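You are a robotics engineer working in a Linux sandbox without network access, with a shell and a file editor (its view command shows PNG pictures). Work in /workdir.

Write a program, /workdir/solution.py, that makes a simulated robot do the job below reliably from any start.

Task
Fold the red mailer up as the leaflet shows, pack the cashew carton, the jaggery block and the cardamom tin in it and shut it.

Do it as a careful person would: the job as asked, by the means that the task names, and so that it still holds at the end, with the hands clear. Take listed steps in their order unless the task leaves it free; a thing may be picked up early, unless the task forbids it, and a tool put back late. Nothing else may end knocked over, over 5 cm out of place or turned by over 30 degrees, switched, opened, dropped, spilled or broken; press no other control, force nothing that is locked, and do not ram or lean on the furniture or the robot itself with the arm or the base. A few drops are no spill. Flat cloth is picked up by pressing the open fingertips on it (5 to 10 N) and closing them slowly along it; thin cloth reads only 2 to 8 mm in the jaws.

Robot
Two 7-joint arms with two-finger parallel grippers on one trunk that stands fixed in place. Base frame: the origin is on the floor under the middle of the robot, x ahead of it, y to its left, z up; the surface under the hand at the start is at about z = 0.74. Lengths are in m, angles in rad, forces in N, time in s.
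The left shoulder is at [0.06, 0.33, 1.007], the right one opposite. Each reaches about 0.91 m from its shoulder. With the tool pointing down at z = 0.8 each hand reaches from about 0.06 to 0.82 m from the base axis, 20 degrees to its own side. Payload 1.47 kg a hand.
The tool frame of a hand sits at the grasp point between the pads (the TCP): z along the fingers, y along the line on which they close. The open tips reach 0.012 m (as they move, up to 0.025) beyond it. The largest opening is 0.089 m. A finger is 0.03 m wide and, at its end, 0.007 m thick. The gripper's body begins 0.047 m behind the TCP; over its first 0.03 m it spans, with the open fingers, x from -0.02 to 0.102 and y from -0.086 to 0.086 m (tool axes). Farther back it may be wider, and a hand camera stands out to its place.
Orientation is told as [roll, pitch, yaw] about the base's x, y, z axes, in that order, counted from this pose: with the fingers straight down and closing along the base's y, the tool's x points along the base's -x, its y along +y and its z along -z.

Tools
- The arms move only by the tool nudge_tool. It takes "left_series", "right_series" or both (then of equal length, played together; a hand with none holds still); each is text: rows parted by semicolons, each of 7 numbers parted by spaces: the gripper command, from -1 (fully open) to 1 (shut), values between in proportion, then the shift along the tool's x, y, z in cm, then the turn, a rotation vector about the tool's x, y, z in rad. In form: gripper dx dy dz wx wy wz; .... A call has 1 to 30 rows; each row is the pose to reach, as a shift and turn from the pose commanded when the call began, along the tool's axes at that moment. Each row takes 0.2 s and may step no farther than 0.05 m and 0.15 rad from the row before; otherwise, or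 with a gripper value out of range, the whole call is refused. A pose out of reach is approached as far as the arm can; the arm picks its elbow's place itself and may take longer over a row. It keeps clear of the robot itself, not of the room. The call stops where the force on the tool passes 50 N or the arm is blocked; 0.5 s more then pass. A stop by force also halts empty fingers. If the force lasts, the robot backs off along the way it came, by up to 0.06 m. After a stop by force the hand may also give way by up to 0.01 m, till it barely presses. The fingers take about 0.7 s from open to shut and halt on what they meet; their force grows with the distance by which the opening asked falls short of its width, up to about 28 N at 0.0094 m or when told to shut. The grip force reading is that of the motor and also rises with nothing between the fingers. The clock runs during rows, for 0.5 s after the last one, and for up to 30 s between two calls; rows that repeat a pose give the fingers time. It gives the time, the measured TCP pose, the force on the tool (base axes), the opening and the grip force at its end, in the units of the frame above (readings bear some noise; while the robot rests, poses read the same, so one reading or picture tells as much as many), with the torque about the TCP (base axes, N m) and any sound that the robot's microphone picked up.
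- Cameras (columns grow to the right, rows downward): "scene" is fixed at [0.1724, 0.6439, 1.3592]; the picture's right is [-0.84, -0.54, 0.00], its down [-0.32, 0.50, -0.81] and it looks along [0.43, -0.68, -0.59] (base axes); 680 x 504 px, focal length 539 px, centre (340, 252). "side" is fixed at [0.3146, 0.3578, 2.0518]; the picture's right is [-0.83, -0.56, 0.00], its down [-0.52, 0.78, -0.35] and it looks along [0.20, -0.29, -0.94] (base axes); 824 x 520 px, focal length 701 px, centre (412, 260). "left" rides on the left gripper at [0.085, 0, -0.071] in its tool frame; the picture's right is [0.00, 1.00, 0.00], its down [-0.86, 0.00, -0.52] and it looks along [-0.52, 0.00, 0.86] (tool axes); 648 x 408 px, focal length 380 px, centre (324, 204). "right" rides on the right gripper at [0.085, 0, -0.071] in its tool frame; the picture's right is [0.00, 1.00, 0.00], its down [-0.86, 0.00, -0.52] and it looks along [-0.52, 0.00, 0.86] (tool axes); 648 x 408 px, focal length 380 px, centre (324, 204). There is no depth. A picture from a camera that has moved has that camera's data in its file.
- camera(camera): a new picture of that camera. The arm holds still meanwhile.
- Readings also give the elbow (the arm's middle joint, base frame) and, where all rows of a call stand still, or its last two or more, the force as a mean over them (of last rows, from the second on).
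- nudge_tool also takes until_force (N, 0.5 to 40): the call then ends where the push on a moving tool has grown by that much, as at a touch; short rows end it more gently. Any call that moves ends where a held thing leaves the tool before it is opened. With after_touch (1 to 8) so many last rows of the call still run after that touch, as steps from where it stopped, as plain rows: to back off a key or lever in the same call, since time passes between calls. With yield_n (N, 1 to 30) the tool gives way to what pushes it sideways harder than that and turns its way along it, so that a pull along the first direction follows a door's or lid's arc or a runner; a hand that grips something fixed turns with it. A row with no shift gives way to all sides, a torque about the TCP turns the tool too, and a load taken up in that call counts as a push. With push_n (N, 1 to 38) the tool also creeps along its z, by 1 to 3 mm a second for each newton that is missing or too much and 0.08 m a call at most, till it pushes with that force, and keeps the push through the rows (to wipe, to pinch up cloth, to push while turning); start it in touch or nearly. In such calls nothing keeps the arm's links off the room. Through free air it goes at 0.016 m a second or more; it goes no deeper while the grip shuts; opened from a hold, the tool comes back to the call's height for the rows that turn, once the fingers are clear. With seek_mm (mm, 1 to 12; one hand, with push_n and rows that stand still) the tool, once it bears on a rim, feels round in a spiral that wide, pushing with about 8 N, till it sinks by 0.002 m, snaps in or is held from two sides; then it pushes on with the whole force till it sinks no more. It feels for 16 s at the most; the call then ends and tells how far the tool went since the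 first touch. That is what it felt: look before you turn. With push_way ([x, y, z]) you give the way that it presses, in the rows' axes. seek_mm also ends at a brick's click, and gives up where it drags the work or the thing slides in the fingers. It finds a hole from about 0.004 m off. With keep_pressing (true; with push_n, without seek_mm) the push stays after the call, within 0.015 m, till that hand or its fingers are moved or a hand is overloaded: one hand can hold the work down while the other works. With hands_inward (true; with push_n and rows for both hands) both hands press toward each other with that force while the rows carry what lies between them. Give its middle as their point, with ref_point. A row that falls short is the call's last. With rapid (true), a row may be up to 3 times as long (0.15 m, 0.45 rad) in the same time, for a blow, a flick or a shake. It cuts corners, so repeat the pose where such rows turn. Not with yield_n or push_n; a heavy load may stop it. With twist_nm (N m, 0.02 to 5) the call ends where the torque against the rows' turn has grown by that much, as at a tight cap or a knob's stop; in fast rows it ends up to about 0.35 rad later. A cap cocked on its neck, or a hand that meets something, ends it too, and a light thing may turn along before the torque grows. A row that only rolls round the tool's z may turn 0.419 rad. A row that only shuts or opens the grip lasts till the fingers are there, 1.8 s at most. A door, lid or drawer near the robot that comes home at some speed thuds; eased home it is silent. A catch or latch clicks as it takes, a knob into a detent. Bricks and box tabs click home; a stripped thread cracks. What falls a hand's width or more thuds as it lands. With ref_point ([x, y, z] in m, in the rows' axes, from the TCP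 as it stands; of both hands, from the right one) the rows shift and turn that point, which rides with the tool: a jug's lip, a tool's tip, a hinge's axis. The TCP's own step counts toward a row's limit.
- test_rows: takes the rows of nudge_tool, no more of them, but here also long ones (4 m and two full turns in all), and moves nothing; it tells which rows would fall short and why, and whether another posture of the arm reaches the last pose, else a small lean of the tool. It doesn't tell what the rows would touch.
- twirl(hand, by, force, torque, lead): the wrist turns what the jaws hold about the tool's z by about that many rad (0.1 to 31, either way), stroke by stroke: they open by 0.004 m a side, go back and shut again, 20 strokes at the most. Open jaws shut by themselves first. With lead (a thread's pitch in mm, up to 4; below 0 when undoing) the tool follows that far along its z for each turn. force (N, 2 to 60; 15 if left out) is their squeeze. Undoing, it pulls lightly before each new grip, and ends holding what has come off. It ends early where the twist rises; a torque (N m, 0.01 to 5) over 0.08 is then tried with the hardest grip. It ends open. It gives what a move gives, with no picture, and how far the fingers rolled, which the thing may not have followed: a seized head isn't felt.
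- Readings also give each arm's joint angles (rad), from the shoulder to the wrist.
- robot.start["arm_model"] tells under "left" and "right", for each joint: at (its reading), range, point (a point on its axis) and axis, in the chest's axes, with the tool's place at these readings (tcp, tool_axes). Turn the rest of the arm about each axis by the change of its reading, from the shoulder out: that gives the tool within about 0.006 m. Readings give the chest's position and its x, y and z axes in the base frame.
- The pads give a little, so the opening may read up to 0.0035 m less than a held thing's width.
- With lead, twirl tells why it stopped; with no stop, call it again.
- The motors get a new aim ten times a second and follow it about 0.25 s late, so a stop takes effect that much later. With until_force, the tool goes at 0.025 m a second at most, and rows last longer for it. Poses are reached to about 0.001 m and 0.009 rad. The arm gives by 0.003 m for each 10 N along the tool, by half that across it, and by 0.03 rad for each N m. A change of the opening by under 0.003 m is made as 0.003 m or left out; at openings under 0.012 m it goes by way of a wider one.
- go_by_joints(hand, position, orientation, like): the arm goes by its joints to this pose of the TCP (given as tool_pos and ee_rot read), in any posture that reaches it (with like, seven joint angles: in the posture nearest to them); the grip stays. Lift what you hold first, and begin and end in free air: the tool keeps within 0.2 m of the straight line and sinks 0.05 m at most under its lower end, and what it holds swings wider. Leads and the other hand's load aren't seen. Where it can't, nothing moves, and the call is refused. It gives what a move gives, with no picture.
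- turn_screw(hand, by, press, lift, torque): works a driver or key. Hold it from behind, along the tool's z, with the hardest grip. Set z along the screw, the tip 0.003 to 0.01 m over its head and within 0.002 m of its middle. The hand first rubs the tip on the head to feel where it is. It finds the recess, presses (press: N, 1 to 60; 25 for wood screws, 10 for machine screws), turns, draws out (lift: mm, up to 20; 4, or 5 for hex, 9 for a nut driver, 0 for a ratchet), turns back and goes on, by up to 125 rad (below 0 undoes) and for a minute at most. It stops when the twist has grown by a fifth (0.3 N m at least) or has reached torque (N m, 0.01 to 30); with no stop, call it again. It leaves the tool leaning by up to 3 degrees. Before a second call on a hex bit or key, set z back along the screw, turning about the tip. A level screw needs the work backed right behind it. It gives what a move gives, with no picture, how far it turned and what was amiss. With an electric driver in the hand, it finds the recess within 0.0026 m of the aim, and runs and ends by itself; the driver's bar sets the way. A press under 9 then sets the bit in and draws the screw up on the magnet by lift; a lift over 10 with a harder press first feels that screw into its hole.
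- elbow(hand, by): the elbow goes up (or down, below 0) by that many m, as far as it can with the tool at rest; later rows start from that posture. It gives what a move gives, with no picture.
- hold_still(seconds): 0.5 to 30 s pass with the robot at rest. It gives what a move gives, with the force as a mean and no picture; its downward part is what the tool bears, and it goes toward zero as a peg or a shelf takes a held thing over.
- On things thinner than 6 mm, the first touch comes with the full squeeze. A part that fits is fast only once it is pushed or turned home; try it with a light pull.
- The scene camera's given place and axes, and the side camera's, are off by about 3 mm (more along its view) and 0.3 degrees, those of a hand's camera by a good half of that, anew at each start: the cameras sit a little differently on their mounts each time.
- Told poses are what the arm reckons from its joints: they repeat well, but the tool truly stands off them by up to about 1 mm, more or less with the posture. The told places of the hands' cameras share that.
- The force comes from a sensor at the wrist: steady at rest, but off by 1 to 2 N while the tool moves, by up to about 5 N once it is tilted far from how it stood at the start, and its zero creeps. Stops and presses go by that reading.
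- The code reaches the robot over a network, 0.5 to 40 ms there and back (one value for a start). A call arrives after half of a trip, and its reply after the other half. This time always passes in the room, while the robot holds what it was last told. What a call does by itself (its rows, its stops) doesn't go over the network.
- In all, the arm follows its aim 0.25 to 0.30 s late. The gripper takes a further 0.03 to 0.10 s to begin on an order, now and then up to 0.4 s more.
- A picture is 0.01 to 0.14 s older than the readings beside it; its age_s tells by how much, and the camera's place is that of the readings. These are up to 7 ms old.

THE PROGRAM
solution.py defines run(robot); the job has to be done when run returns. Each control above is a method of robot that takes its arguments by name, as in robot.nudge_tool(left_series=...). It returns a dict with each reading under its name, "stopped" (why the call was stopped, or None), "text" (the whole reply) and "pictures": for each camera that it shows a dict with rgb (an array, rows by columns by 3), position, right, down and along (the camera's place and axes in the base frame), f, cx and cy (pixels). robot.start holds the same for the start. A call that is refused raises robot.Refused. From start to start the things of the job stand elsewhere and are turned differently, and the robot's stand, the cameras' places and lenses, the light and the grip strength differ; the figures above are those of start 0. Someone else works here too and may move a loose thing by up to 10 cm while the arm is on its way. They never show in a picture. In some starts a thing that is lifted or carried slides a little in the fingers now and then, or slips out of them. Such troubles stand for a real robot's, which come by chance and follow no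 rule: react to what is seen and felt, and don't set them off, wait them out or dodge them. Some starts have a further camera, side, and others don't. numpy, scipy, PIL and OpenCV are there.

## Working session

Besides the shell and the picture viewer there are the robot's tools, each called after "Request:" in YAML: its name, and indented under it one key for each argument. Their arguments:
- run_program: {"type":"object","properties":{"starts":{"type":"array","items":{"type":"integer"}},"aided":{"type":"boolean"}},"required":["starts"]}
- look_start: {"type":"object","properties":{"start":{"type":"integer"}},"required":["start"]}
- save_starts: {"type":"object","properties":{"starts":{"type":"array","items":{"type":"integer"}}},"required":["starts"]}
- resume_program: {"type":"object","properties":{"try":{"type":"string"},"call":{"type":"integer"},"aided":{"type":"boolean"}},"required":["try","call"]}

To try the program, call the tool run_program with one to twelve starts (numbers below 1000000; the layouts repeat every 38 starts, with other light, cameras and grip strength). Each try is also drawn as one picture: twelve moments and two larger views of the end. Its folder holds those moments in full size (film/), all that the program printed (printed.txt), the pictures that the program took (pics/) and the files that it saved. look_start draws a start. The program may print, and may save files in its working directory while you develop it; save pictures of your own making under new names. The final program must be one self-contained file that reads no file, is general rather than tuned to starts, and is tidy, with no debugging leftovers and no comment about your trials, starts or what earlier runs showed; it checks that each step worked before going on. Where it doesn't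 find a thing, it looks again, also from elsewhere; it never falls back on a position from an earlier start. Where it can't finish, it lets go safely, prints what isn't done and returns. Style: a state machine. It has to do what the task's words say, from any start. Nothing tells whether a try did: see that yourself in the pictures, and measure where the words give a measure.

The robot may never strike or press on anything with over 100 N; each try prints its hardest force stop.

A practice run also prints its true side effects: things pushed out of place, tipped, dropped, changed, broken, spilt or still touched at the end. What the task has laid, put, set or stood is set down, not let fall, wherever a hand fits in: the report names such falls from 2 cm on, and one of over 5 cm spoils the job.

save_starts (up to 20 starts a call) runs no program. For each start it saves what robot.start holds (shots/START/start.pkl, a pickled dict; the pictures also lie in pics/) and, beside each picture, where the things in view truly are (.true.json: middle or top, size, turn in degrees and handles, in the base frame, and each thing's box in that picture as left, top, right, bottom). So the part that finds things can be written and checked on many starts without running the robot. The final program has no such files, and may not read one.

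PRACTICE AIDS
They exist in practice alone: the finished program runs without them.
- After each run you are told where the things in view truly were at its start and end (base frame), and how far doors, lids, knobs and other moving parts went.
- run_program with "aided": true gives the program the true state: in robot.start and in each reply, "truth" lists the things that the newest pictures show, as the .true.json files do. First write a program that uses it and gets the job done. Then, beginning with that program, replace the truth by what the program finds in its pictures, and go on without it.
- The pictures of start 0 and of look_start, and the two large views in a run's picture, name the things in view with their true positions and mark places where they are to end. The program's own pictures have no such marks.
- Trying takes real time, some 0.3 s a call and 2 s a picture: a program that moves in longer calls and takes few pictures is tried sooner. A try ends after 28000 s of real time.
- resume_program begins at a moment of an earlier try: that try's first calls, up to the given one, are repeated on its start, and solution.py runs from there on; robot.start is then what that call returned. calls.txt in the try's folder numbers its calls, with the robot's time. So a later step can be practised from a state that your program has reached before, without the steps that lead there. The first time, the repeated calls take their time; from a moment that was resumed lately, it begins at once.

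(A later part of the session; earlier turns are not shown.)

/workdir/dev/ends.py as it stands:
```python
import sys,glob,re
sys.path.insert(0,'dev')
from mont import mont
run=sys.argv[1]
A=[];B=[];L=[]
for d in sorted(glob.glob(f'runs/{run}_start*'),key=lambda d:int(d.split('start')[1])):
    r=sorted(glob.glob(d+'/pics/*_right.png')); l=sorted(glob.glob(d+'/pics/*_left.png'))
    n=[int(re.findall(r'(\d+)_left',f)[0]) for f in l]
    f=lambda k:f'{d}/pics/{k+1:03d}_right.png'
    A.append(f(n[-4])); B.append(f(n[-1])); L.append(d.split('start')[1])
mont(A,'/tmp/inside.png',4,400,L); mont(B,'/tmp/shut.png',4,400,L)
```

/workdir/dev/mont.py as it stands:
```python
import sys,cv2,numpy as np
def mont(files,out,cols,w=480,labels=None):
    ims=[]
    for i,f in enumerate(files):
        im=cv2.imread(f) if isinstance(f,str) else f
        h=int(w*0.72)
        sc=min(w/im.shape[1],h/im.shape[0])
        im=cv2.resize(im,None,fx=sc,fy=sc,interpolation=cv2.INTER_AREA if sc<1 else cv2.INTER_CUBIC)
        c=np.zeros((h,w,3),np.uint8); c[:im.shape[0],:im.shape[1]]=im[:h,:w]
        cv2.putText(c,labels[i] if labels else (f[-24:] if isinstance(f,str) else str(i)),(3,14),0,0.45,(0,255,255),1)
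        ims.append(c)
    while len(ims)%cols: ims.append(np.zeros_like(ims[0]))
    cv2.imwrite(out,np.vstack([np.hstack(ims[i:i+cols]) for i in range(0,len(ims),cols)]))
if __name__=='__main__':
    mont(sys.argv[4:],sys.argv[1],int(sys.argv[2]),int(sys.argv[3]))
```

```bash
cd /workdir && ls runs | tail -15 && python3 dev/ends.py 082 && sed -n 300,520p src/d_job.py
```

```text
081_start41
081_start5133
081_start79
082_start25673
082_start26700
082_start27727
082_start28754
082_start29781
082_start30808
082_start31835
082_start32862
082_start33889
082_start34916
082_start35943
082_start36970
        for attempt in range(6):
            height = max(WALL * sin(folds['back']) + 99 * sin(folds['back'] + folds['lid']), 0)
            if height > 52:
                break
            check(attempt < 5, 'the back wall does not come off the table')
            left.move(edge.at(185, 120))
            edge.stroke(8.5, height, 42)
            if height > 7:
                left.move(*[p + pose(z=-4, roll=-12, out=8) * min(1, i / 4) for i, p in enumerate(edge.arc(42, 80, 10), 1)])
                left.move(edge.at(120, 130))
            left.move(edge.at(185, 110), BACK_VIEW)
            self.look({'back': 24 if height > 7 else 8, 'lid': 2})
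        right.let_up()
        drive({right: [pose(152, -5, 45, 90, 40), pose(152, -8, 30, 180, 45)],
               left: [edge.at(150, 150), edge.at(185, 110), edge.at(185, 60)]})
        right.hold_down(pose(150, -15, 0, 180, 45), 20)
        Flap(left, (106, HALF_DEPTH), (0, 1), 169, (11.5, 8), 278, 8).crease(20, 145, 8 + 8 * self.visits['raise_back'])
        right.let_up()
        drive({right: [pose(160, -10, 110, 180, 45)], left: [pose(200, 160, 140, 270), pose(200, 0, 150, 270, 25), SIDE_VIEW]})
        self.look({'back': 73, 'lid': 8})
        check(folds['back'] > 60, 'the back wall does not stay up')
        return 'fold_left_ears'

    def hold_base(self, hand, roll, force):
        spot = hand.leaned(pose(25, -3, 10, roll, 22, gap=30), (1, 0))
        hand.move(spot + pose(z=85), spot + pose(z=25), step=30)
        hand.settle()
        hand.hold_down(spot, force)

    def fold_ears(self, hand):
        """Bend both ears of this side in until they stay there; the other hand holds the base."""
        ears = {f'{hand.name} back ear': 1, f'{hand.name} front ear': -1}
        for seconds in (4, 10):
            for end in [end for name, end in ears.items() if self.mailer.folds[name] < 72]:
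                start = behind_ear(end, 0)
                hand.move(pose(200, 0, 110, 270, 32), start + pose(55, 25 * end, 60), start + pose(10, 22 * end),
                          *[behind_ear(end, angle) for angle in np.linspace(0, 158, 12)])
                hand.wait(seconds)
                hand.move(*[behind_ear(end, angle) for angle in (125, 92, 60)], behind_ear(end, 60) + pose(50, 0, 70))
            hand.move(SIDE_VIEW)
            self.look(dict.fromkeys(ears, 86))
            if all(self.mailer.folds[name] >= 72 for name in ears):
                return
        raise Failed('an ear does not stay in')

    def fold_left_ears(self):
        self.left.park(270)
        self.right.park(90)
        self.hold_base(self.right, 90, 18)
        self.fold_ears(self.left)
        self.right.let_up()
        self.right.move(pose(25, -3, 100, 90, 22))
        return 'fold_right_ears'

    def fold_right_ears(self):
        self.right.park(270)
        self.left.park(270)
        self.hold_base(self.left, 270, 36)
        self.fold_ears(self.right)
        return 'raise_right_wall'

    def raise_strip(self, hand):
        """Pry the inner wall off the table, pinch it and haul the outer wall up by it."""
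        def hauling(angle, gap=0.0):
            return pose(94 + 74 * cos(angle), -8, 30 + 71 * sin(angle), away=-angle / 18, gap=gap)

        folds = self.mailer.folds
        wall, top, inner = (f'{hand.name} {name}' for name in ('wall', 'top', 'inner'))
        if folds[wall] > 25:
            hand.park(0)
            return
        if folds[top] + folds[inner] < 35:
            edge = Flap(hand, (163, 0), (1, 0), 72, (15, 0), 90)
            hand.park(90)
            edge.pry(45)
            hand.move(pose(200, 0, 50, 90), pose(162, 0, 50, 90), step=12)
            hand.move(pose(240, 0, 50, 90), pose(240, 0, 85, 90))
        else:
            hand.park(0)
        hand.move(pose(192, -8, 85, gap=85))
        hand.move(pose(192, -8, 7, gap=85), pose(186, -8, 7, gap=82), pose(177, -8, 26, gap=60),
                  hauling(0, 20), hauling(0), hauling(0), step=20)
        check(1.5 < hand.opening() < 8, 'the inner wall is not between the fingers')
        hand.move(*map(hauling, steps(0, 82, 8)))
        hand.move(hauling(82, 40), hauling(55, 60), hauling(55, 60) + pose(z=55), pose(190, -60, 170))
        self.look({wall: 36, inner: 43})
        check(folds[wall] > 25, f'the {wall} did not come up')

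    def roll_wall(self, hand, halfway=lambda: None):
        """Roll the inner wall over the ears and squeeze it until its tabs click into their slots."""
        if self.mailer.folds[f'{hand.name} top'] + self.mailer.folds[f'{hand.name} inner'] < 57:
            hand.move(at_wall(250, 140, 65) + pose(roll=15), at_wall(250, 59, 65) + pose(roll=15), at_wall(170, 84, 65),
                      *map(astride_wall, np.linspace(100, 200, 11)))
        else:  # the crease is too soft to draw the outer wall up, so the outer finger scoops it
            scoop = ((225, 140, 15), (225, 55, 15), (150, 55, 0), (125, 66, 0), (85, 76, 0))
            hand.move(*[at_wall(x, z, 60) + pose(0, -14, 0, roll, 40, 14) for x, z, roll in scoop], astride_wall(203), step=25)
        check(hand.force()[2] < 8, 'the fingers did not get astride the wall')
        halfway()
        hand.clicks = 0
        hand.move(*map(astride_wall, steps(200, 245, 4.5)))
        check(hand.opening() < 55, 'the inner wall is caught between the fingers')
        hand.pinching = True
        for gap in (30, 21, 9, 0):
            hand.move(*[at_wall(95.3 - max(gap + 2, 10.5) / 2, 15, gap)] * 2, step=2)
        self.press_tabs(hand)
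        hand.pinching = False
        hand.move(at_wall(SIDE, 18, 13), step=5)
        p = at_wall(SIDE, 18, 36) if hand.clicks >= 2 else at_wall(SIDE - 15, 18, 71)
        hand.move(p, p, p + pose(0, -20, 85), step=25)
        check(hand.clicks >= 2, f'the tabs of the {hand.name} wall did not click home')
        self.mailer.folds.update(finished(hand.name))

    def press_tabs(self, hand):
        """The palm presses the wall down and rocks on it, so that the friction of the pads takes none of the force."""
        def press(force, gap, rock):
            tips = vec(0, 47, -57)  # from where the palm bears
            lead = hand.give(-force / stiffness * UP) * vec(0.7, 0.6, 1)
            p = at_wall(SIDE, 15, gap) + pose(*turned(rock) @ tips - tips + lead, away=-rock)
            hand.move(p, p, step=1.5)

        stiffness = 1.1
        rocking = [(35, 7, 5), (35, 7, -5), (37, 7, 5), (39, 7, -5), (36, 13, 0), (36, 0, 5), (41, 7, -5), (15, 7, 0)]
        if abs(hand.joints()[5]) < 0.3:  # a nearly straight wrist jerks if it rocks back under load
            rocking = [(36, 7, 0), (36, 13, 0), (37, 0, 0), (40, 7, 0), (39, 7, -5), (8, 13, -5), (8, 13, 0), (25, 7, 0)]
        for force, gap, rock in [(20, 7, 0), (30, 7, 0)] + 5 * rocking:
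            if hand.clicks >= 2:
                press(22, 13, 0)
                hand.wait(4)
                return
            try:
                press(force, gap, rock)
                if force >= 20:
                    stiffness = max(stiffness * max(hand.force()[2] / force, 0.8), 0.5)
            except Stopped:
                stiffness *= 1.2

    def is_closed(self, side):
        """Only a wall that is held by its tabs stands upright."""
        closed = self.mailer.folds[f'{side} wall'] > 78
        if closed:
            self.mailer.folds.update(finished(side))
        return closed

    def raise_right_wall(self):
        if not self.left.pressing:
            self.hold_base(self.left, 270, 36)
        self.raise_strip(self.right)
        self.left.let_up()
        self.left.move(pose(20, -3, 110, 270, 22), pose(0, -10, 170, 270, 10))
        self.look()
        return 'close_right_wall'

    def close_right_wall(self):
        """The left hand draws the left ears down, which stands both end walls up, while the right one rolls."""
        hand = self.left

        def draw(gap, depth, force):
            hand.move(opened(hand.aim(), gap) - pose(z=depth), step=1)
            hand.push(-force * UP, *[hand.aim()] * 4)

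        if self.is_closed('right'):
            return 'slide_over'
        self.right.park(15, 65)
        hand.move(pose(SIDE, 0, 150, 270, gap=72), pose(SIDE, 0, 95, 270, gap=72))
        hand.move(pose(SIDE, 0, 78, 270, gap=72), step=10)
        check(hand.touch(15, 3), 'the fingers did not meet the ears')
        draw(72, 0, 9)
        draw(48, 4, 7)
        self.roll_wall(self.right, lambda: draw(26, 6, 9))
        self.right.move(FRONT_VIEW + pose(60))
        hand.let_up()
        hand.move(pose(SIDE, 0, 130, 270), SIDE_VIEW)
        self.look({'front': 87, 'back': 87, 'right wall': 90})
        check(self.is_closed('right'), 'the right wall has sprung open')
        return 'slide_over'

    def hold_right_wall(self, lean=5):
        hand = self.right
        grip = hand.leaned(pose(SIDE, -8, 36, away=-lean), (0, -1))
        hand.park(0, 40)
        hand.move(opened(grip, 40) + pose(z=64))
        hand.settle()
        hand.pinch(grip)
        check(7 < hand.opening() < 13, 'the right wall is not between the fingers')

    def slide_over(self):
        """Use the room that the right side has left, and go on holding the mailer by that wall."""
        plan = along_outline([(-235, -60), (95, -60), (95, 60), (-235, 60)], 20)
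        room = along_outline([(0, -60), (215, -60), (215, 125), (0, 125)], 20)
        path = self.clear_path(plan, room, self.mailer.place[1], 4, -80)
        self.left.park(180)
        self.hold_right_wall()
        self.right.carry(path)
        self.look()
        return 'close_left_wall'

    def close_left_wall(self):
        if not self.is_closed('left'):
            if not self.right.pinching:
                self.left.park(180)
                self.hold_right_wall()
            self.raise_strip(self.left)
            self.roll_wall(self.left)
            self.right.release()
        drive({hand: [FRONT_VIEW] for hand in self.hands})
        self.look({'front': 90, 'back': 90, 'left wall': 90})
        check(self.is_closed('left'), 'the left wall has sprung open')
        return 'pack'

    def in_mailer(self, name):
        """Where one of the goods lies in the mailer and how it is turned from how it should lie, or None."""
        x, y, _ = self.right.local(self.goods[name][:3])
        half = GOODS[name].symmetry / 2
        if abs(x) < SIDE and abs(y) < HALF_DEPTH:
            return vec(x, y, (self.goods[name][3] - self.mailer.yaw - 90 + half) % (2 * half) - half)

    def is_placed(self, name):
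        """Whether it lies where it leaves room for the other goods and for the lid's flaps."""
        good, place, slack = GOODS[name], self.in_mailer(name), vec(9, 9, 10) + self.corrections[name] * vec(2, 2, 15)
        if place is None:
            return False
```

```bash
cd /workdir && cat runs/082_start31835/printed.txt; ls runs/082_start31835 runs/082_start31835/pics | head -120; tail -70 runs/082_start31835/calls.txt | cut -c1-200
```

```text
close_left_wall: the edge is not where it was seen
close_left_wall: the edge is not where it was seen
close_left_wall: the edge is not where it was seen
close_left_wall: the edge is not where it was seen
Not done: the mailer is not folded up, packed or shut
runs/082_start31835:
calls.txt
film
film.png
pics
printed.txt
solution.py

runs/082_start31835/pics:
000_left.json
000_left.png
000_right.json
000_right.png
000_scene.json
000_scene.png
000_side.json
000_side.png
003_left.json
003_left.png
004_right.json
004_right.png
005_scene.json
005_scene.png
006_side.json
006_side.png
010_left.json
010_left.png
011_right.json
011_right.png
012_scene.json
012_scene.png
013_side.json
013_side.png
019_left.json
019_left.png
020_right.json
020_right.png
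021_scene.json
021_scene.png
022_side.json
022_side.png
042_left.json
042_left.png
043_right.json
043_right.png
044_scene.json
044_scene.png
045_side.json
045_side.png
060_left.json
060_left.png
061_right.json
061_right.png
062_scene.json
062_scene.png
063_side.json
063_side.png
069_left.json
069_left.png
070_right.json
070_right.png
071_scene.json
071_scene.png
072_side.json
072_side.png
084_left.json
084_left.png
085_right.json
085_right.png
086_scene.json
086_scene.png
087_side.json
087_side.png
100_left.json
100_left.png
101_right.json
101_right.png
102_scene.json
102_scene.png
103_side.json
103_side.png
118_left.json
118_left.png
119_right.json
119_right.png
120_scene.json
120_scene.png
121_side.json
121_side.png
140_left.json
140_left.png
141_right.json
141_right.png
142_scene.json
142_scene.png
143_side.json
143_side.png
166_left.json
166_left.png
167_right.json
167_right.png
168_scene.json
168_scene.png
169_side.json
169_side.png
187_left.json
187_left.png
188_right.json
188_right.png
189_scene.json
189_scene.png
190_side.json
190_side.png
194_left.json
194_left.png
195_right.json
195_right.png
196_scene.json
196_scene.png
197_side.json
262 542.0 s nudge_tool
263 543.2 s nudge_tool
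264 544.7 s nudge_tool
265 546.3 s nudge_tool
266 547.2 s nudge_tool
267 548.8 s nudge_tool
268 550.2 s nudge_tool
269 551.5 s nudge_tool
270 554.0 s go_by_joints
271 558.0 s go_by_joints
272 561.1 s nudge_tool
273 561.2 s camera
274 561.2 s camera
275 561.3 s camera
276 561.4 s camera
277 570.8 s nudge_tool
278 573.5 s nudge_tool
279 575.1 s nudge_tool
280 579.5 s nudge_tool
281 583.4 s nudge_tool
282 585.6 s nudge_tool
283 589.2 s nudge_tool
284 590.0 s nudge_tool
285 593.0 s nudge_tool
286 594.3 s nudge_tool
287 595.1 s nudge_tool
288 596.4 s nudge_tool
289 597.2 s nudge_tool
290 598.8 s nudge_tool
291 599.9 s nudge_tool
292 601.5 s nudge_tool
293 603.0 s nudge_tool
294 604.2 s nudge_tool
295 605.7 s nudge_tool
296 607.1 s nudge_tool
297 608.5 s nudge_tool
298 610.9 s go_by_joints
299 614.9 s go_by_joints
300 617.9 s nudge_tool
301 617.9 s camera
302 618.0 s camera
303 618.0 s camera
304 618.1 s camera
305 627.3 s nudge_tool
306 630.0 s nudge_tool
307 631.6 s nudge_tool
308 636.5 s nudge_tool
309 640.5 s nudge_tool
310 642.0 s nudge_tool
311 645.2 s nudge_tool
312 645.9 s nudge_tool
313 648.9 s nudge_tool
314 650.3 s nudge_tool
315 651.0 s nudge_tool
316 652.3 s nudge_tool
317 653.1 s nudge_tool
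318 654.7 s nudge_tool
319 655.8 s nudge_tool
320 657.4 s nudge_tool
321 659.0 s nudge_tool
322 659.9 s nudge_tool
323 661.7 s nudge_tool
324 663.0 s nudge_tool
325 664.4 s nudge_tool
326 665.8 s nudge_tool
327 666.5 s nudge_tool
328 667.5 s nudge_tool
329 668.9 s nudge_tool
330 669.6 s nudge_tool
331 670.6 s nudge_tool
```

View /tmp/shut.png

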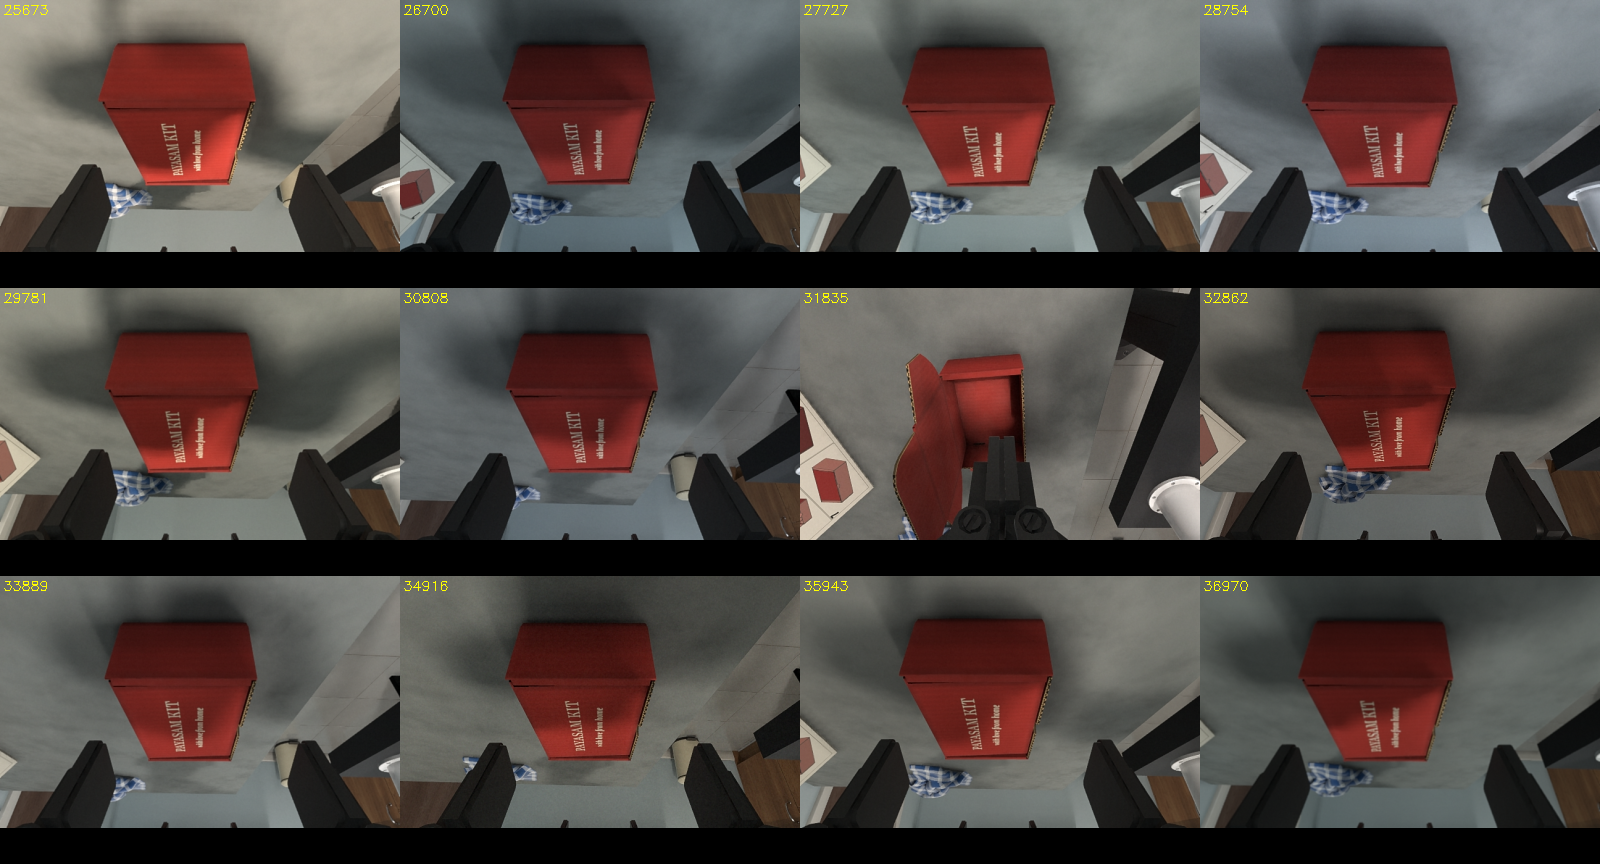

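View /tmp/inside.png

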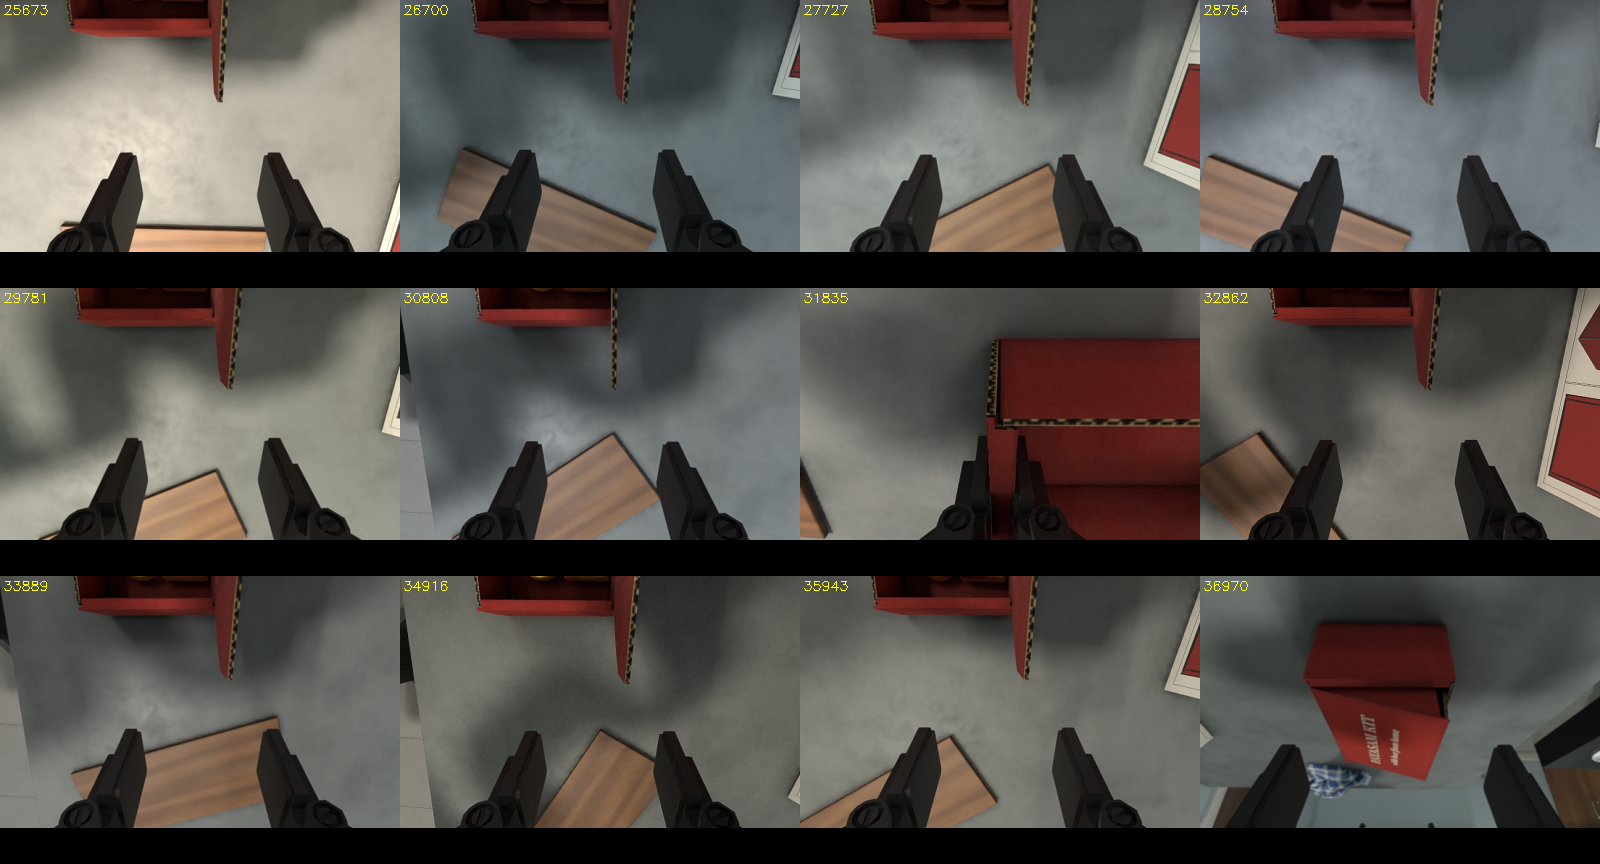

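```bash
cd /workdir && sed -n 1,300p src/d_job.py
```

```text
# ---------------------------------------------------------------- folding moves

class Flap:
    """A panel as one hand folds it: by its far edge, `radius` from the crease at `hinge`.

    `way` is where the flat panel extends; `face` is how far ahead of and above the middle
    of the fingertips they meet the card.
    """

    def __init__(self, hand, hinge, way, radius, face, roll, out=0.0):
        self.hand, self.hinge, self.way, self.radius = hand, vec(*hinge, 0), vec(*way, 0), radius
        self.face, self.roll, self.out = face, roll, out

    def at(self, along, z):
        p = self.hand.leaned(pose(*(self.hinge + self.way * (along + self.face[0])), self.roll, self.out))
        return p + pose(z=max(z, dip(p) + 2))

    def behind(self, angle):
        """The pose that pushes the panel to this angle."""
        depth, slack = np.interp(angle, [20, 90], [22, 11]), np.interp(angle, [20, 45], [3, 0])
        radius = self.radius - (np.interp(angle, [90, 130], [depth, max(depth, self.radius - 115)]) if angle > 90 else 0)
        height = CARD / 2 + radius * sin(angle) - (depth if angle <= 90 else CARD / 2 * cos(angle))
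        return self.at(radius * cos(angle) + CARD / 2 * sin(angle) + slack, height - self.face[1])

    def arc(self, start, end, pace):
        """Poses that follow the edge from where the hand is, `pace` apart."""
        first = self.hand.aim()
        return [first + pose(*self.radius * (self.way * (cos(a) - cos(start)) + UP * (sin(a) - sin(start))))
                for a in steps(start, end, np.degrees(pace / self.radius))]

    def stroke(self, force, height, angle):
        """Push against the panel's edge, which lies this high, and lift it to this angle by friction."""
        hand, start = self.hand, np.degrees(np.arcsin(height / self.radius))
        along, z = self.radius * cos(start), max(height - 15, 0)
        hand.move(self.at(along + 14, z + 45), self.at(along + 8, z + 15))
        hand.move(self.at(along + 8, z) + pose(z=3), step=10)
        if height <= 15 and not hand.touch(10, 2):  # beyond the table's edge
            hand.shift(z=0.8 - hand.here()[2] + dip(hand.here()))
        hand.shift(*-4 * self.way + UP * min(0.3, hand.give(-force * self.way)[2] - 0.5), step=5)
        for _ in range(3):
            hand.push(-force * self.way, *[hand.aim()] * 5)
            miss = (hand.here() - self.at(along, 0))[:3] @ self.way
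            if hand.force() @ self.way > force / 2 or miss < -5:
                break
        check(abs(miss) < 9 and hand.force() @ self.way > force / 2, 'the edge is not where it was seen')
        hand.push(-force * self.way, *self.arc(start, angle, 4))

    def pry(self, angle):
        """Lift the flat panel to this angle, stroke after stroke until the fingers still feel it there."""
        for attempt in range(5):
            self.stroke(13, min(attempt, 1) * 5, angle)
            if self.hand.force() @ self.way > 1.6:
                return
            self.leave(angle)
        raise Failed('the edge keeps slipping off the fingers')

    def leave(self, angle):
        self.hand.shift(*self.way * (24 + self.radius * (1 - cos(angle))))
        self.hand.settle()

    def crease(self, start, end, seconds):
        """Bend the panel well past upright and hold it there, so that it springs back less."""
        self.hand.move(*map(self.behind, [start, *steps(start, end, 6)]))
        self.hand.wait(seconds)
        self.hand.move(*map(self.behind, steps(end, 55, 9)))


def behind_ear(end, angle):
    """The pose that pushes the front (end -1) or back (end 1) ear to this angle."""
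    along, height, wall = 38, 24, 80
    return pose(SIDE + along * cos(angle) + CARD / 2 * sin(angle) + 12.7,
                end * (HALF_DEPTH + height * cos(wall) - along * sin(angle) * sin(wall) + 9 * cos(angle)),
                height * sin(wall) + along * sin(angle) * cos(wall) - 6.6,
                270, 32, -np.interp(angle, [10, 60], [0, 18]) * (end > 0))


def at_wall(x, z, gap):
    """Over a side wall, leaning so that the palm can press on its top."""
    return pose(x, 14, z, away=-20, gap=gap)


def astride_wall(angle):
    """One finger backs the outer wall; the other rolls the inner wall over to this angle from flat."""
    along, top = np.interp(angle, [100, 180, 200, 220, 245], [28, 33, 40, 50, 62]), 45 + angle / 2
    inner = STRIP + 6.8 * cos(top) + along * cos(angle) + CARD / 2 * sin(angle)
    inner += np.interp(angle, [160, 190], [PAD_THICKNESS, 0])
    outer = np.interp(angle, [100, 180, 195, 215, 240], [160, 125, 114, 100, 98])
    z = WALL + CARD / 2 + 6.8 * sin(top) + along * sin(angle) - CARD / 2 * cos(angle)
    return at_wall((inner + outer) / 2, z + 4, outer - inner)


def holding_wing(fold, tilt, gap=0.0):
    return pose(LID_SIDE + 42 * cos(fold), *on_lid(tilt, 76, 42 * sin(fold)),
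                90 + fold, 15 * cos(fold), -12 * sin(fold) - tilt, gap)


def holding_tuck(tilt, fold, gap=0.0):
    return pose(52, *on_tuck(tilt, fold, 44), 270 - tilt - fold, 90, 0, gap)


def over_lid(y, z, lean, gap):
    """With the fingers closing along the mailer's depth and their lower corners at this height."""
    return pose(14, y, z + PAD_WIDTH / 2 * sin(25), 90, 25, -lean, gap)


def astride_tuck(tilt, fold, along, lean):
    """One fingertip is on the tuck flap, that far along it, and the other one on the lid."""
    tip = vec(*on_tuck(tilt, fold, along, CARD / 2))
    across, normal = vec(cos(lean), sin(lean)), vec(cos(tilt), sin(tilt))
    gap = np.clip((on_lid(tilt, 0, -CARD / 2) - tip) @ normal / (across @ normal), 30 if fold > 90 else 55, 85)
    return over_lid(*tip + across * gap / 2, lean, gap)


def leaning(point, roll, lean, gap):
    """Leaning toward the camera's side, so that the pads stay upright; their corners keep off the ground."""
    return pose(*point, roll, -lean * sin(roll), -lean * cos(roll), gap) + pose(z=max(PAD_WIDTH / 2 * sin(abs(lean)) - 6, 0))


def finished(side):
    """The folds of a finished side wall."""
    return {f'{side} {name}': angle for name, angle in (('wall', 90), ('top', 84), ('inner', 96), ('front ear', 90), ('back ear', 90))}


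SIDE_VIEW = pose(125, -15, 150, 270, 25)
BACK_VIEW = pose(170, 70, 190, 270, 15)
FRONT_VIEW = pose(100, -70, 200, 0, 0, -8)
PACKING_VIEW = pose(170, -15, 170, 270, 22)
INSIDE_VIEW = pose(0, 0, 172, 0, 0, -3, FULL_GAP)
BOX_PLAN = along_outline(PANELS['base'].outline, 20)
FLAT_PLAN = np.vstack([along_outline(panel.outline, 20) for panel in PANELS.values()])


# ---------------------------------------------------------------- the job

Grasp = namedtuple('Grasp', 'pose width lean')
Stage = namedtuple('Stage', 'visits folds undone')  # folds: what a trouble may have left half done
UNFOLDED, UNSHUT = 'the mailer is not folded up, packed or shut', 'the mailer is not shut'
LID_FLAPS = ('left wing', 'right wing', 'tuck')
STATES = {
    'survey': Stage(4, (), UNFOLDED),
    'raise_front': Stage(5, (), UNFOLDED),
    'square_up': Stage(5, (), UNFOLDED),
    'raise_back': Stage(6, ('base',), UNFOLDED),
    'fold_left_ears': Stage(3, ('left front ear', 'left back ear'), UNFOLDED),
    'fold_right_ears': Stage(3, ('right front ear', 'right back ear'), UNFOLDED),
    'raise_right_wall': Stage(3, finished('right'), UNFOLDED),
    'close_right_wall': Stage(3, finished('right'), UNFOLDED),
    'slide_over': Stage(3, (), UNFOLDED),
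    'close_left_wall': Stage(4, finished('left'), UNFOLDED),
    'pack': Stage(26, (), 'the goods are not all packed and the mailer is not shut'),
    'slide_away': Stage(3, (), UNSHUT),
    'fold_wings': Stage(3, LID_FLAPS, UNSHUT),
    'crease_tuck': Stage(6, LID_FLAPS, UNSHUT),
    'tuck_in': Stage(6, LID_FLAPS, UNSHUT),
    'shut_lid': Stage(4, LID_FLAPS, UNSHUT)}


class Job:
    """The state machine: each state does one step, checks it and names the next state."""

    def __init__(self, robot):
        self.robot, self.mailer = robot, Mailer()
        self.eyes = Eyes(robot, self.mailer)
        readings = dict(robot.start)
        self.hands = self.left, self.right = [Hand(robot, name, self.mailer, readings) for name in ('left', 'right')]
        self.goods, self.packed = {}, []
        self.board = self.work_place = None
        self.visits, self.corrections = Counter(), Counter()

    def run(self, state='survey'):
        troubled = False
        while state != 'done' and self.visits[state] < STATES[state].visits:
            try:
                if troubled and state != 'survey':
                    self.take_stock(STATES[state].folds)
                following, troubled = getattr(self, state)(), False
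            except (Failed, self.robot.Refused) as trouble:
                print(f'{state}: {trouble}')
                following, troubled = state, True
                self.let_go()
            self.visits[state] += 1
            state = following
        if state == 'done':
            print('The mailer is folded, packed and shut.')
        else:
            self.let_go()
            print('Not done:', STATES[state].undone)

    def let_go(self):
        """Set down what is carried and take both hands off the work, last the one that holds it."""
        for hand in sorted(self.hands, key=lambda hand: hand.force()[2] + 20 * (hand.pinching and hand is self.right)):
            try:
                if hand.pressing:
                    hand.let_up()
                hand.settle()
                if hand.holds_load():
                    hand.touch(hand.aim()[2], 3)
                hand.release(45)
                p = hand.aim()
                hand.move(hand.leaned(pose(*p[:2], max(p[2], 150), *p[3:])), step=20)
                hand.move(hand.leaned(pose(*station(0)[:3], *p[3:])))
            except (Failed, self.robot.Refused) as trouble:
                print(f'letting go: {trouble}')

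    def take_stock(self, folds):
        """After a trouble, look at the mailer from above on both sides."""
        for hand in self.hands:
            hand.rearrange(hand.home())
        x, y, _ = self.mailer.place
        drive({hand: [hand.leaned(hand.on_bench(hand.sign * x + 130, y - 20, 290, 270))] for hand in self.hands})
        self.look({name: self.mailer.folds[name] for name in folds})

    def look(self, folds=None):
        """Measure the mailer anew, expecting these folds. Returns how far it had moved."""
        before = self.mailer.place
        self.eyes.find_mailer(folds or {})
        return norm((self.mailer.place - before) * (1, 1, 2))

    def clear_path(self, plan, room, depth, yaw, most_right):
        """A way for the mailer's plan to a place that leaves `room` free of the goods board."""
        def clearance(points, place):
            return -max(cv2.pointPolygonTest(self.board, tuple(p), True) for p in placed(points, place))

        start = self.mailer.place
        least = min(12, clearance(plan, start) - 2)
        for x in np.arange(most_right, -400, -10):
            goal = vec(x, depth, yaw)
            for bulge in (0, 30, 60, 90) if clearance(room, goal) > 12 else ():
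                path = [start + (goal - start) * t - vec(bulge * sin(180 * t), 0, 0) for t in steps(0, 1, 0.1)]
                if all(clearance(plan, place) > least for place in path):
                    return path
        raise Failed('no room for the mailer beside the goods')

    def survey(self):
        for hand in self.hands:
            hand.rearrange(hand.on_bench(*vec(200, 390, 290) + self.visits['survey'] * vec(-40, 50, 20), gap=hand.gap))
        self.goods, self.board = self.eyes.find_everything()
        return 'raise_front'

    def raise_front(self):
        x, y, yaw = self.mailer.place
        faces_right = yaw > 0.6 * np.degrees(np.arctan2(-x, y))
        folder, holder = self.hands[::-1] if faces_right else self.hands
        edge = Flap(folder, (-27, -HALF_DEPTH), (0, -1), WALL, (15, 0), 180)
        spot = pose(60, 22, 10, 180, 28)
        for _ in range(3):
            drive({holder: [holder.leaned(spot) + pose(50, 30, 90)], folder: [edge.at(WALL + 14, 130)]})
            if self.look() < 15:
                break
        holder.move(holder.leaned(spot) + pose(z=25))
        holder.hold_down(holder.leaned(spot), 38)
        check(self.look() < 15, 'the mailer has moved')
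        if self.mailer.folds['front'] < 16:
            edge.pry(50)
            edge.leave(50)
        wall = Flap(folder, (55, -HALF_DEPTH), (0, -1), WALL, (15, 0), 180)
        folder.move(wall.at(WALL + 8, 45), wall.at(WALL + 8, 4), step=20)
        wall.crease(20, 140, 8 + 6 * self.visits['raise_front'])
        folder.move(folder.leaned(pose(55, -100, 110, 180)), folder.leaned(pose(70, -10, 210, 180)))
        holder.let_up()
        holder.move(holder.leaned(pose(170, 60, 170, 180, 10)))
        self.look({'front': 78})
        check(self.mailer.folds['front'] > 62, 'the front wall does not stay up')
        return 'square_up'

    def square_up(self):
        """Slide the mailer by its front wall to where both hands can work on it."""
        hand, place = self.left, self.mailer.place
        depth = max(np.clip(place[1], 480, 510), placed(FLAT_PLAN, place)[:, 1].min() + 55)
        room = np.vstack([FLAT_PLAN, [(275, -20), (275, 0), (275, 20)]])
        path = self.clear_path(FLAT_PLAN, room, depth, 0, -110)
        grip = pose(25, -HALF_DEPTH, 35, 90)
        self.right.untwist()
        self.right.move(self.right.on_bench(190, 470, 200, 90))
        hand.untwist()
        hand.move(grip + pose(0, -9, 60, gap=60))
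        hand.move(grip + pose(0, -9, gap=60), step=20)
        hand.pinch(grip)
        check(1.5 < hand.opening() < 6, 'the front wall is not between the fingers')
        hand.carry(path)
        hand.release(75)
        self.work_place = path[-1]
        return 'raise_back'

    def raise_back(self):
        """The back wall is lifted by the far edge of a lid wing, which gives the longest lever."""
        left, right = self.hands
        folds = self.mailer.folds
        edge = Flap(left, (108, HALF_DEPTH), (0, 1), 167, (PAD_THICKNESS, 0), 290)
        left.park(270)
        drive({left: [BACK_VIEW], right: [pose(110, 0, 130, 90, 22, gap=30)]})
        self.look()
        if norm((self.mailer.place - self.work_place) * (1, 1, 3)) > 30 and folds['back'] < 45:
            return 'square_up'
        self.hold_base(right, 90, 28)
        folds['base'] = 0
        self.look()
        for attempt in range(6):
```

```bash
cd /workdir && ls runs/082_start31835/pics | grep png | tail -32 | tr '\n' ' '; echo; sed -n 195,262p runs/082_start31835/calls.txt | tr '\n' ';'; cat dev/ends.py; cat /tmp/e1.py
```

```text
166_left.png 167_right.png 168_scene.png 169_side.png 187_left.png 188_right.png 189_scene.png 190_side.png 194_left.png 195_right.png 196_scene.png 197_side.png 229_left.png 230_right.png 231_scene.png 232_side.png 240_left.png 241_right.png 242_scene.png 243_side.png 269_left.png 270_right.png 271_scene.png 272_side.png 306_left.png 307_right.png 308_scene.png 309_side.png 335_left.png 336_right.png 337_scene.png 338_side.png 
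195 425.8 s nudge_tool;196 427.2 s nudge_tool;197 428.9 s nudge_tool;198 430.7 s nudge_tool;199 430.7 s camera;200 430.8 s camera;201 430.8 s camera;202 430.9 s camera;203 437.5 s nudge_tool;204 441.5 s nudge_tool;205 442.7 s nudge_tool;206 443.6 s nudge_tool;207 445.8 s nudge_tool;208 449.6 s nudge_tool;209 452.1 s nudge_tool;210 452.1 s camera;211 452.2 s camera;212 452.3 s camera;213 452.3 s camera;214 456.8 s nudge_tool;215 459.6 s nudge_tool;216 461.0 s nudge_tool;217 461.8 s nudge_tool;218 463.0 s nudge_tool;219 463.8 s nudge_tool;220 465.3 s nudge_tool;221 468.9 s nudge_tool;222 470.0 s nudge_tool;223 471.0 s nudge_tool;224 471.7 s nudge_tool;225 473.1 s nudge_tool;226 473.9 s nudge_tool;227 475.4 s nudge_tool;228 476.6 s nudge_tool;229 478.2 s nudge_tool;230 479.7 s nudge_tool;231 480.7 s nudge_tool;232 482.5 s nudge_tool;233 483.8 s nudge_tool;234 485.2 s nudge_tool;235 487.7 s go_by_joints;236 491.7 s go_by_joints;237 494.7 s nudge_tool;238 494.7 s camera;239 494.8 s camera;240 494.8 s camera;241 494.9 s camera;242 503.8 s nudge_tool;243 506.5 s nudge_tool;244 508.2 s nudge_tool;245 512.6 s nudge_tool;246 516.7 s nudge_tool;247 518.9 s nudge_tool;248 522.4 s nudge_tool;249 523.2 s nudge_tool;250 526.2 s nudge_tool;251 527.5 s nudge_tool;252 528.3 s nudge_tool;253 529.6 s nudge_tool;254 530.4 s nudge_tool;255 531.9 s nudge_tool;256 535.5 s nudge_tool;257 536.5 s nudge_tool;258 537.6 s nudge_tool;259 538.4 s nudge_tool;260 539.7 s nudge_tool;261 540.4 s nudge_tool;262 542.0 s nudge_tool;import sys,glob,re
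sys.path.insert(0,'dev')
from mont import mont
run=sys.argv[1]
A=[];B=[];L=[]
for d in sorted(glob.glob(f'runs/{run}_start*'),key=lambda d:int(d.split('start')[1])):
    r=sorted(glob.glob(d+'/pics/*_right.png')); l=sorted(glob.glob(d+'/pics/*_left.png'))
    n=[int(re.findall(r'(\d+)_left',f)[0]) for f in l]
    f=lambda k:f'{d}/pics/{k+1:03d}_right.png'
    A.append(f(n[-4])); B.append(f(n[-1])); L.append(d.split('start')[1])
mont(A,'/tmp/inside.png',4,400,L); mont(B,'/tmp/shut.png',4,400,L)

_run=Job.run
def _from_truth(self,state):
    spy=self.robot
    for c in ('left','right','scene'): spy.camera(camera=c)
    self.mailer.place=spy.P.copy()
    self.mailer.folds.update({**finished('left'),**finished('right'),'front':90,'back':90}); self.mailer.folds.update(spy.A)
    self.packed=list(GOODS)
    b=spy.T['goods board']; corners=np.array([(-1,-1),(1,-1),(1,1),(-1,1)])*BOARD[:2]/2
    self.board=np.float32(placed(corners,vec(*to_bench(b['centre'])[:2],b['yaw']+90)))
    self.look()
    return _run(self,BEGIN)
Job.run=_from_truth
BEGIN='tuck_in'
```

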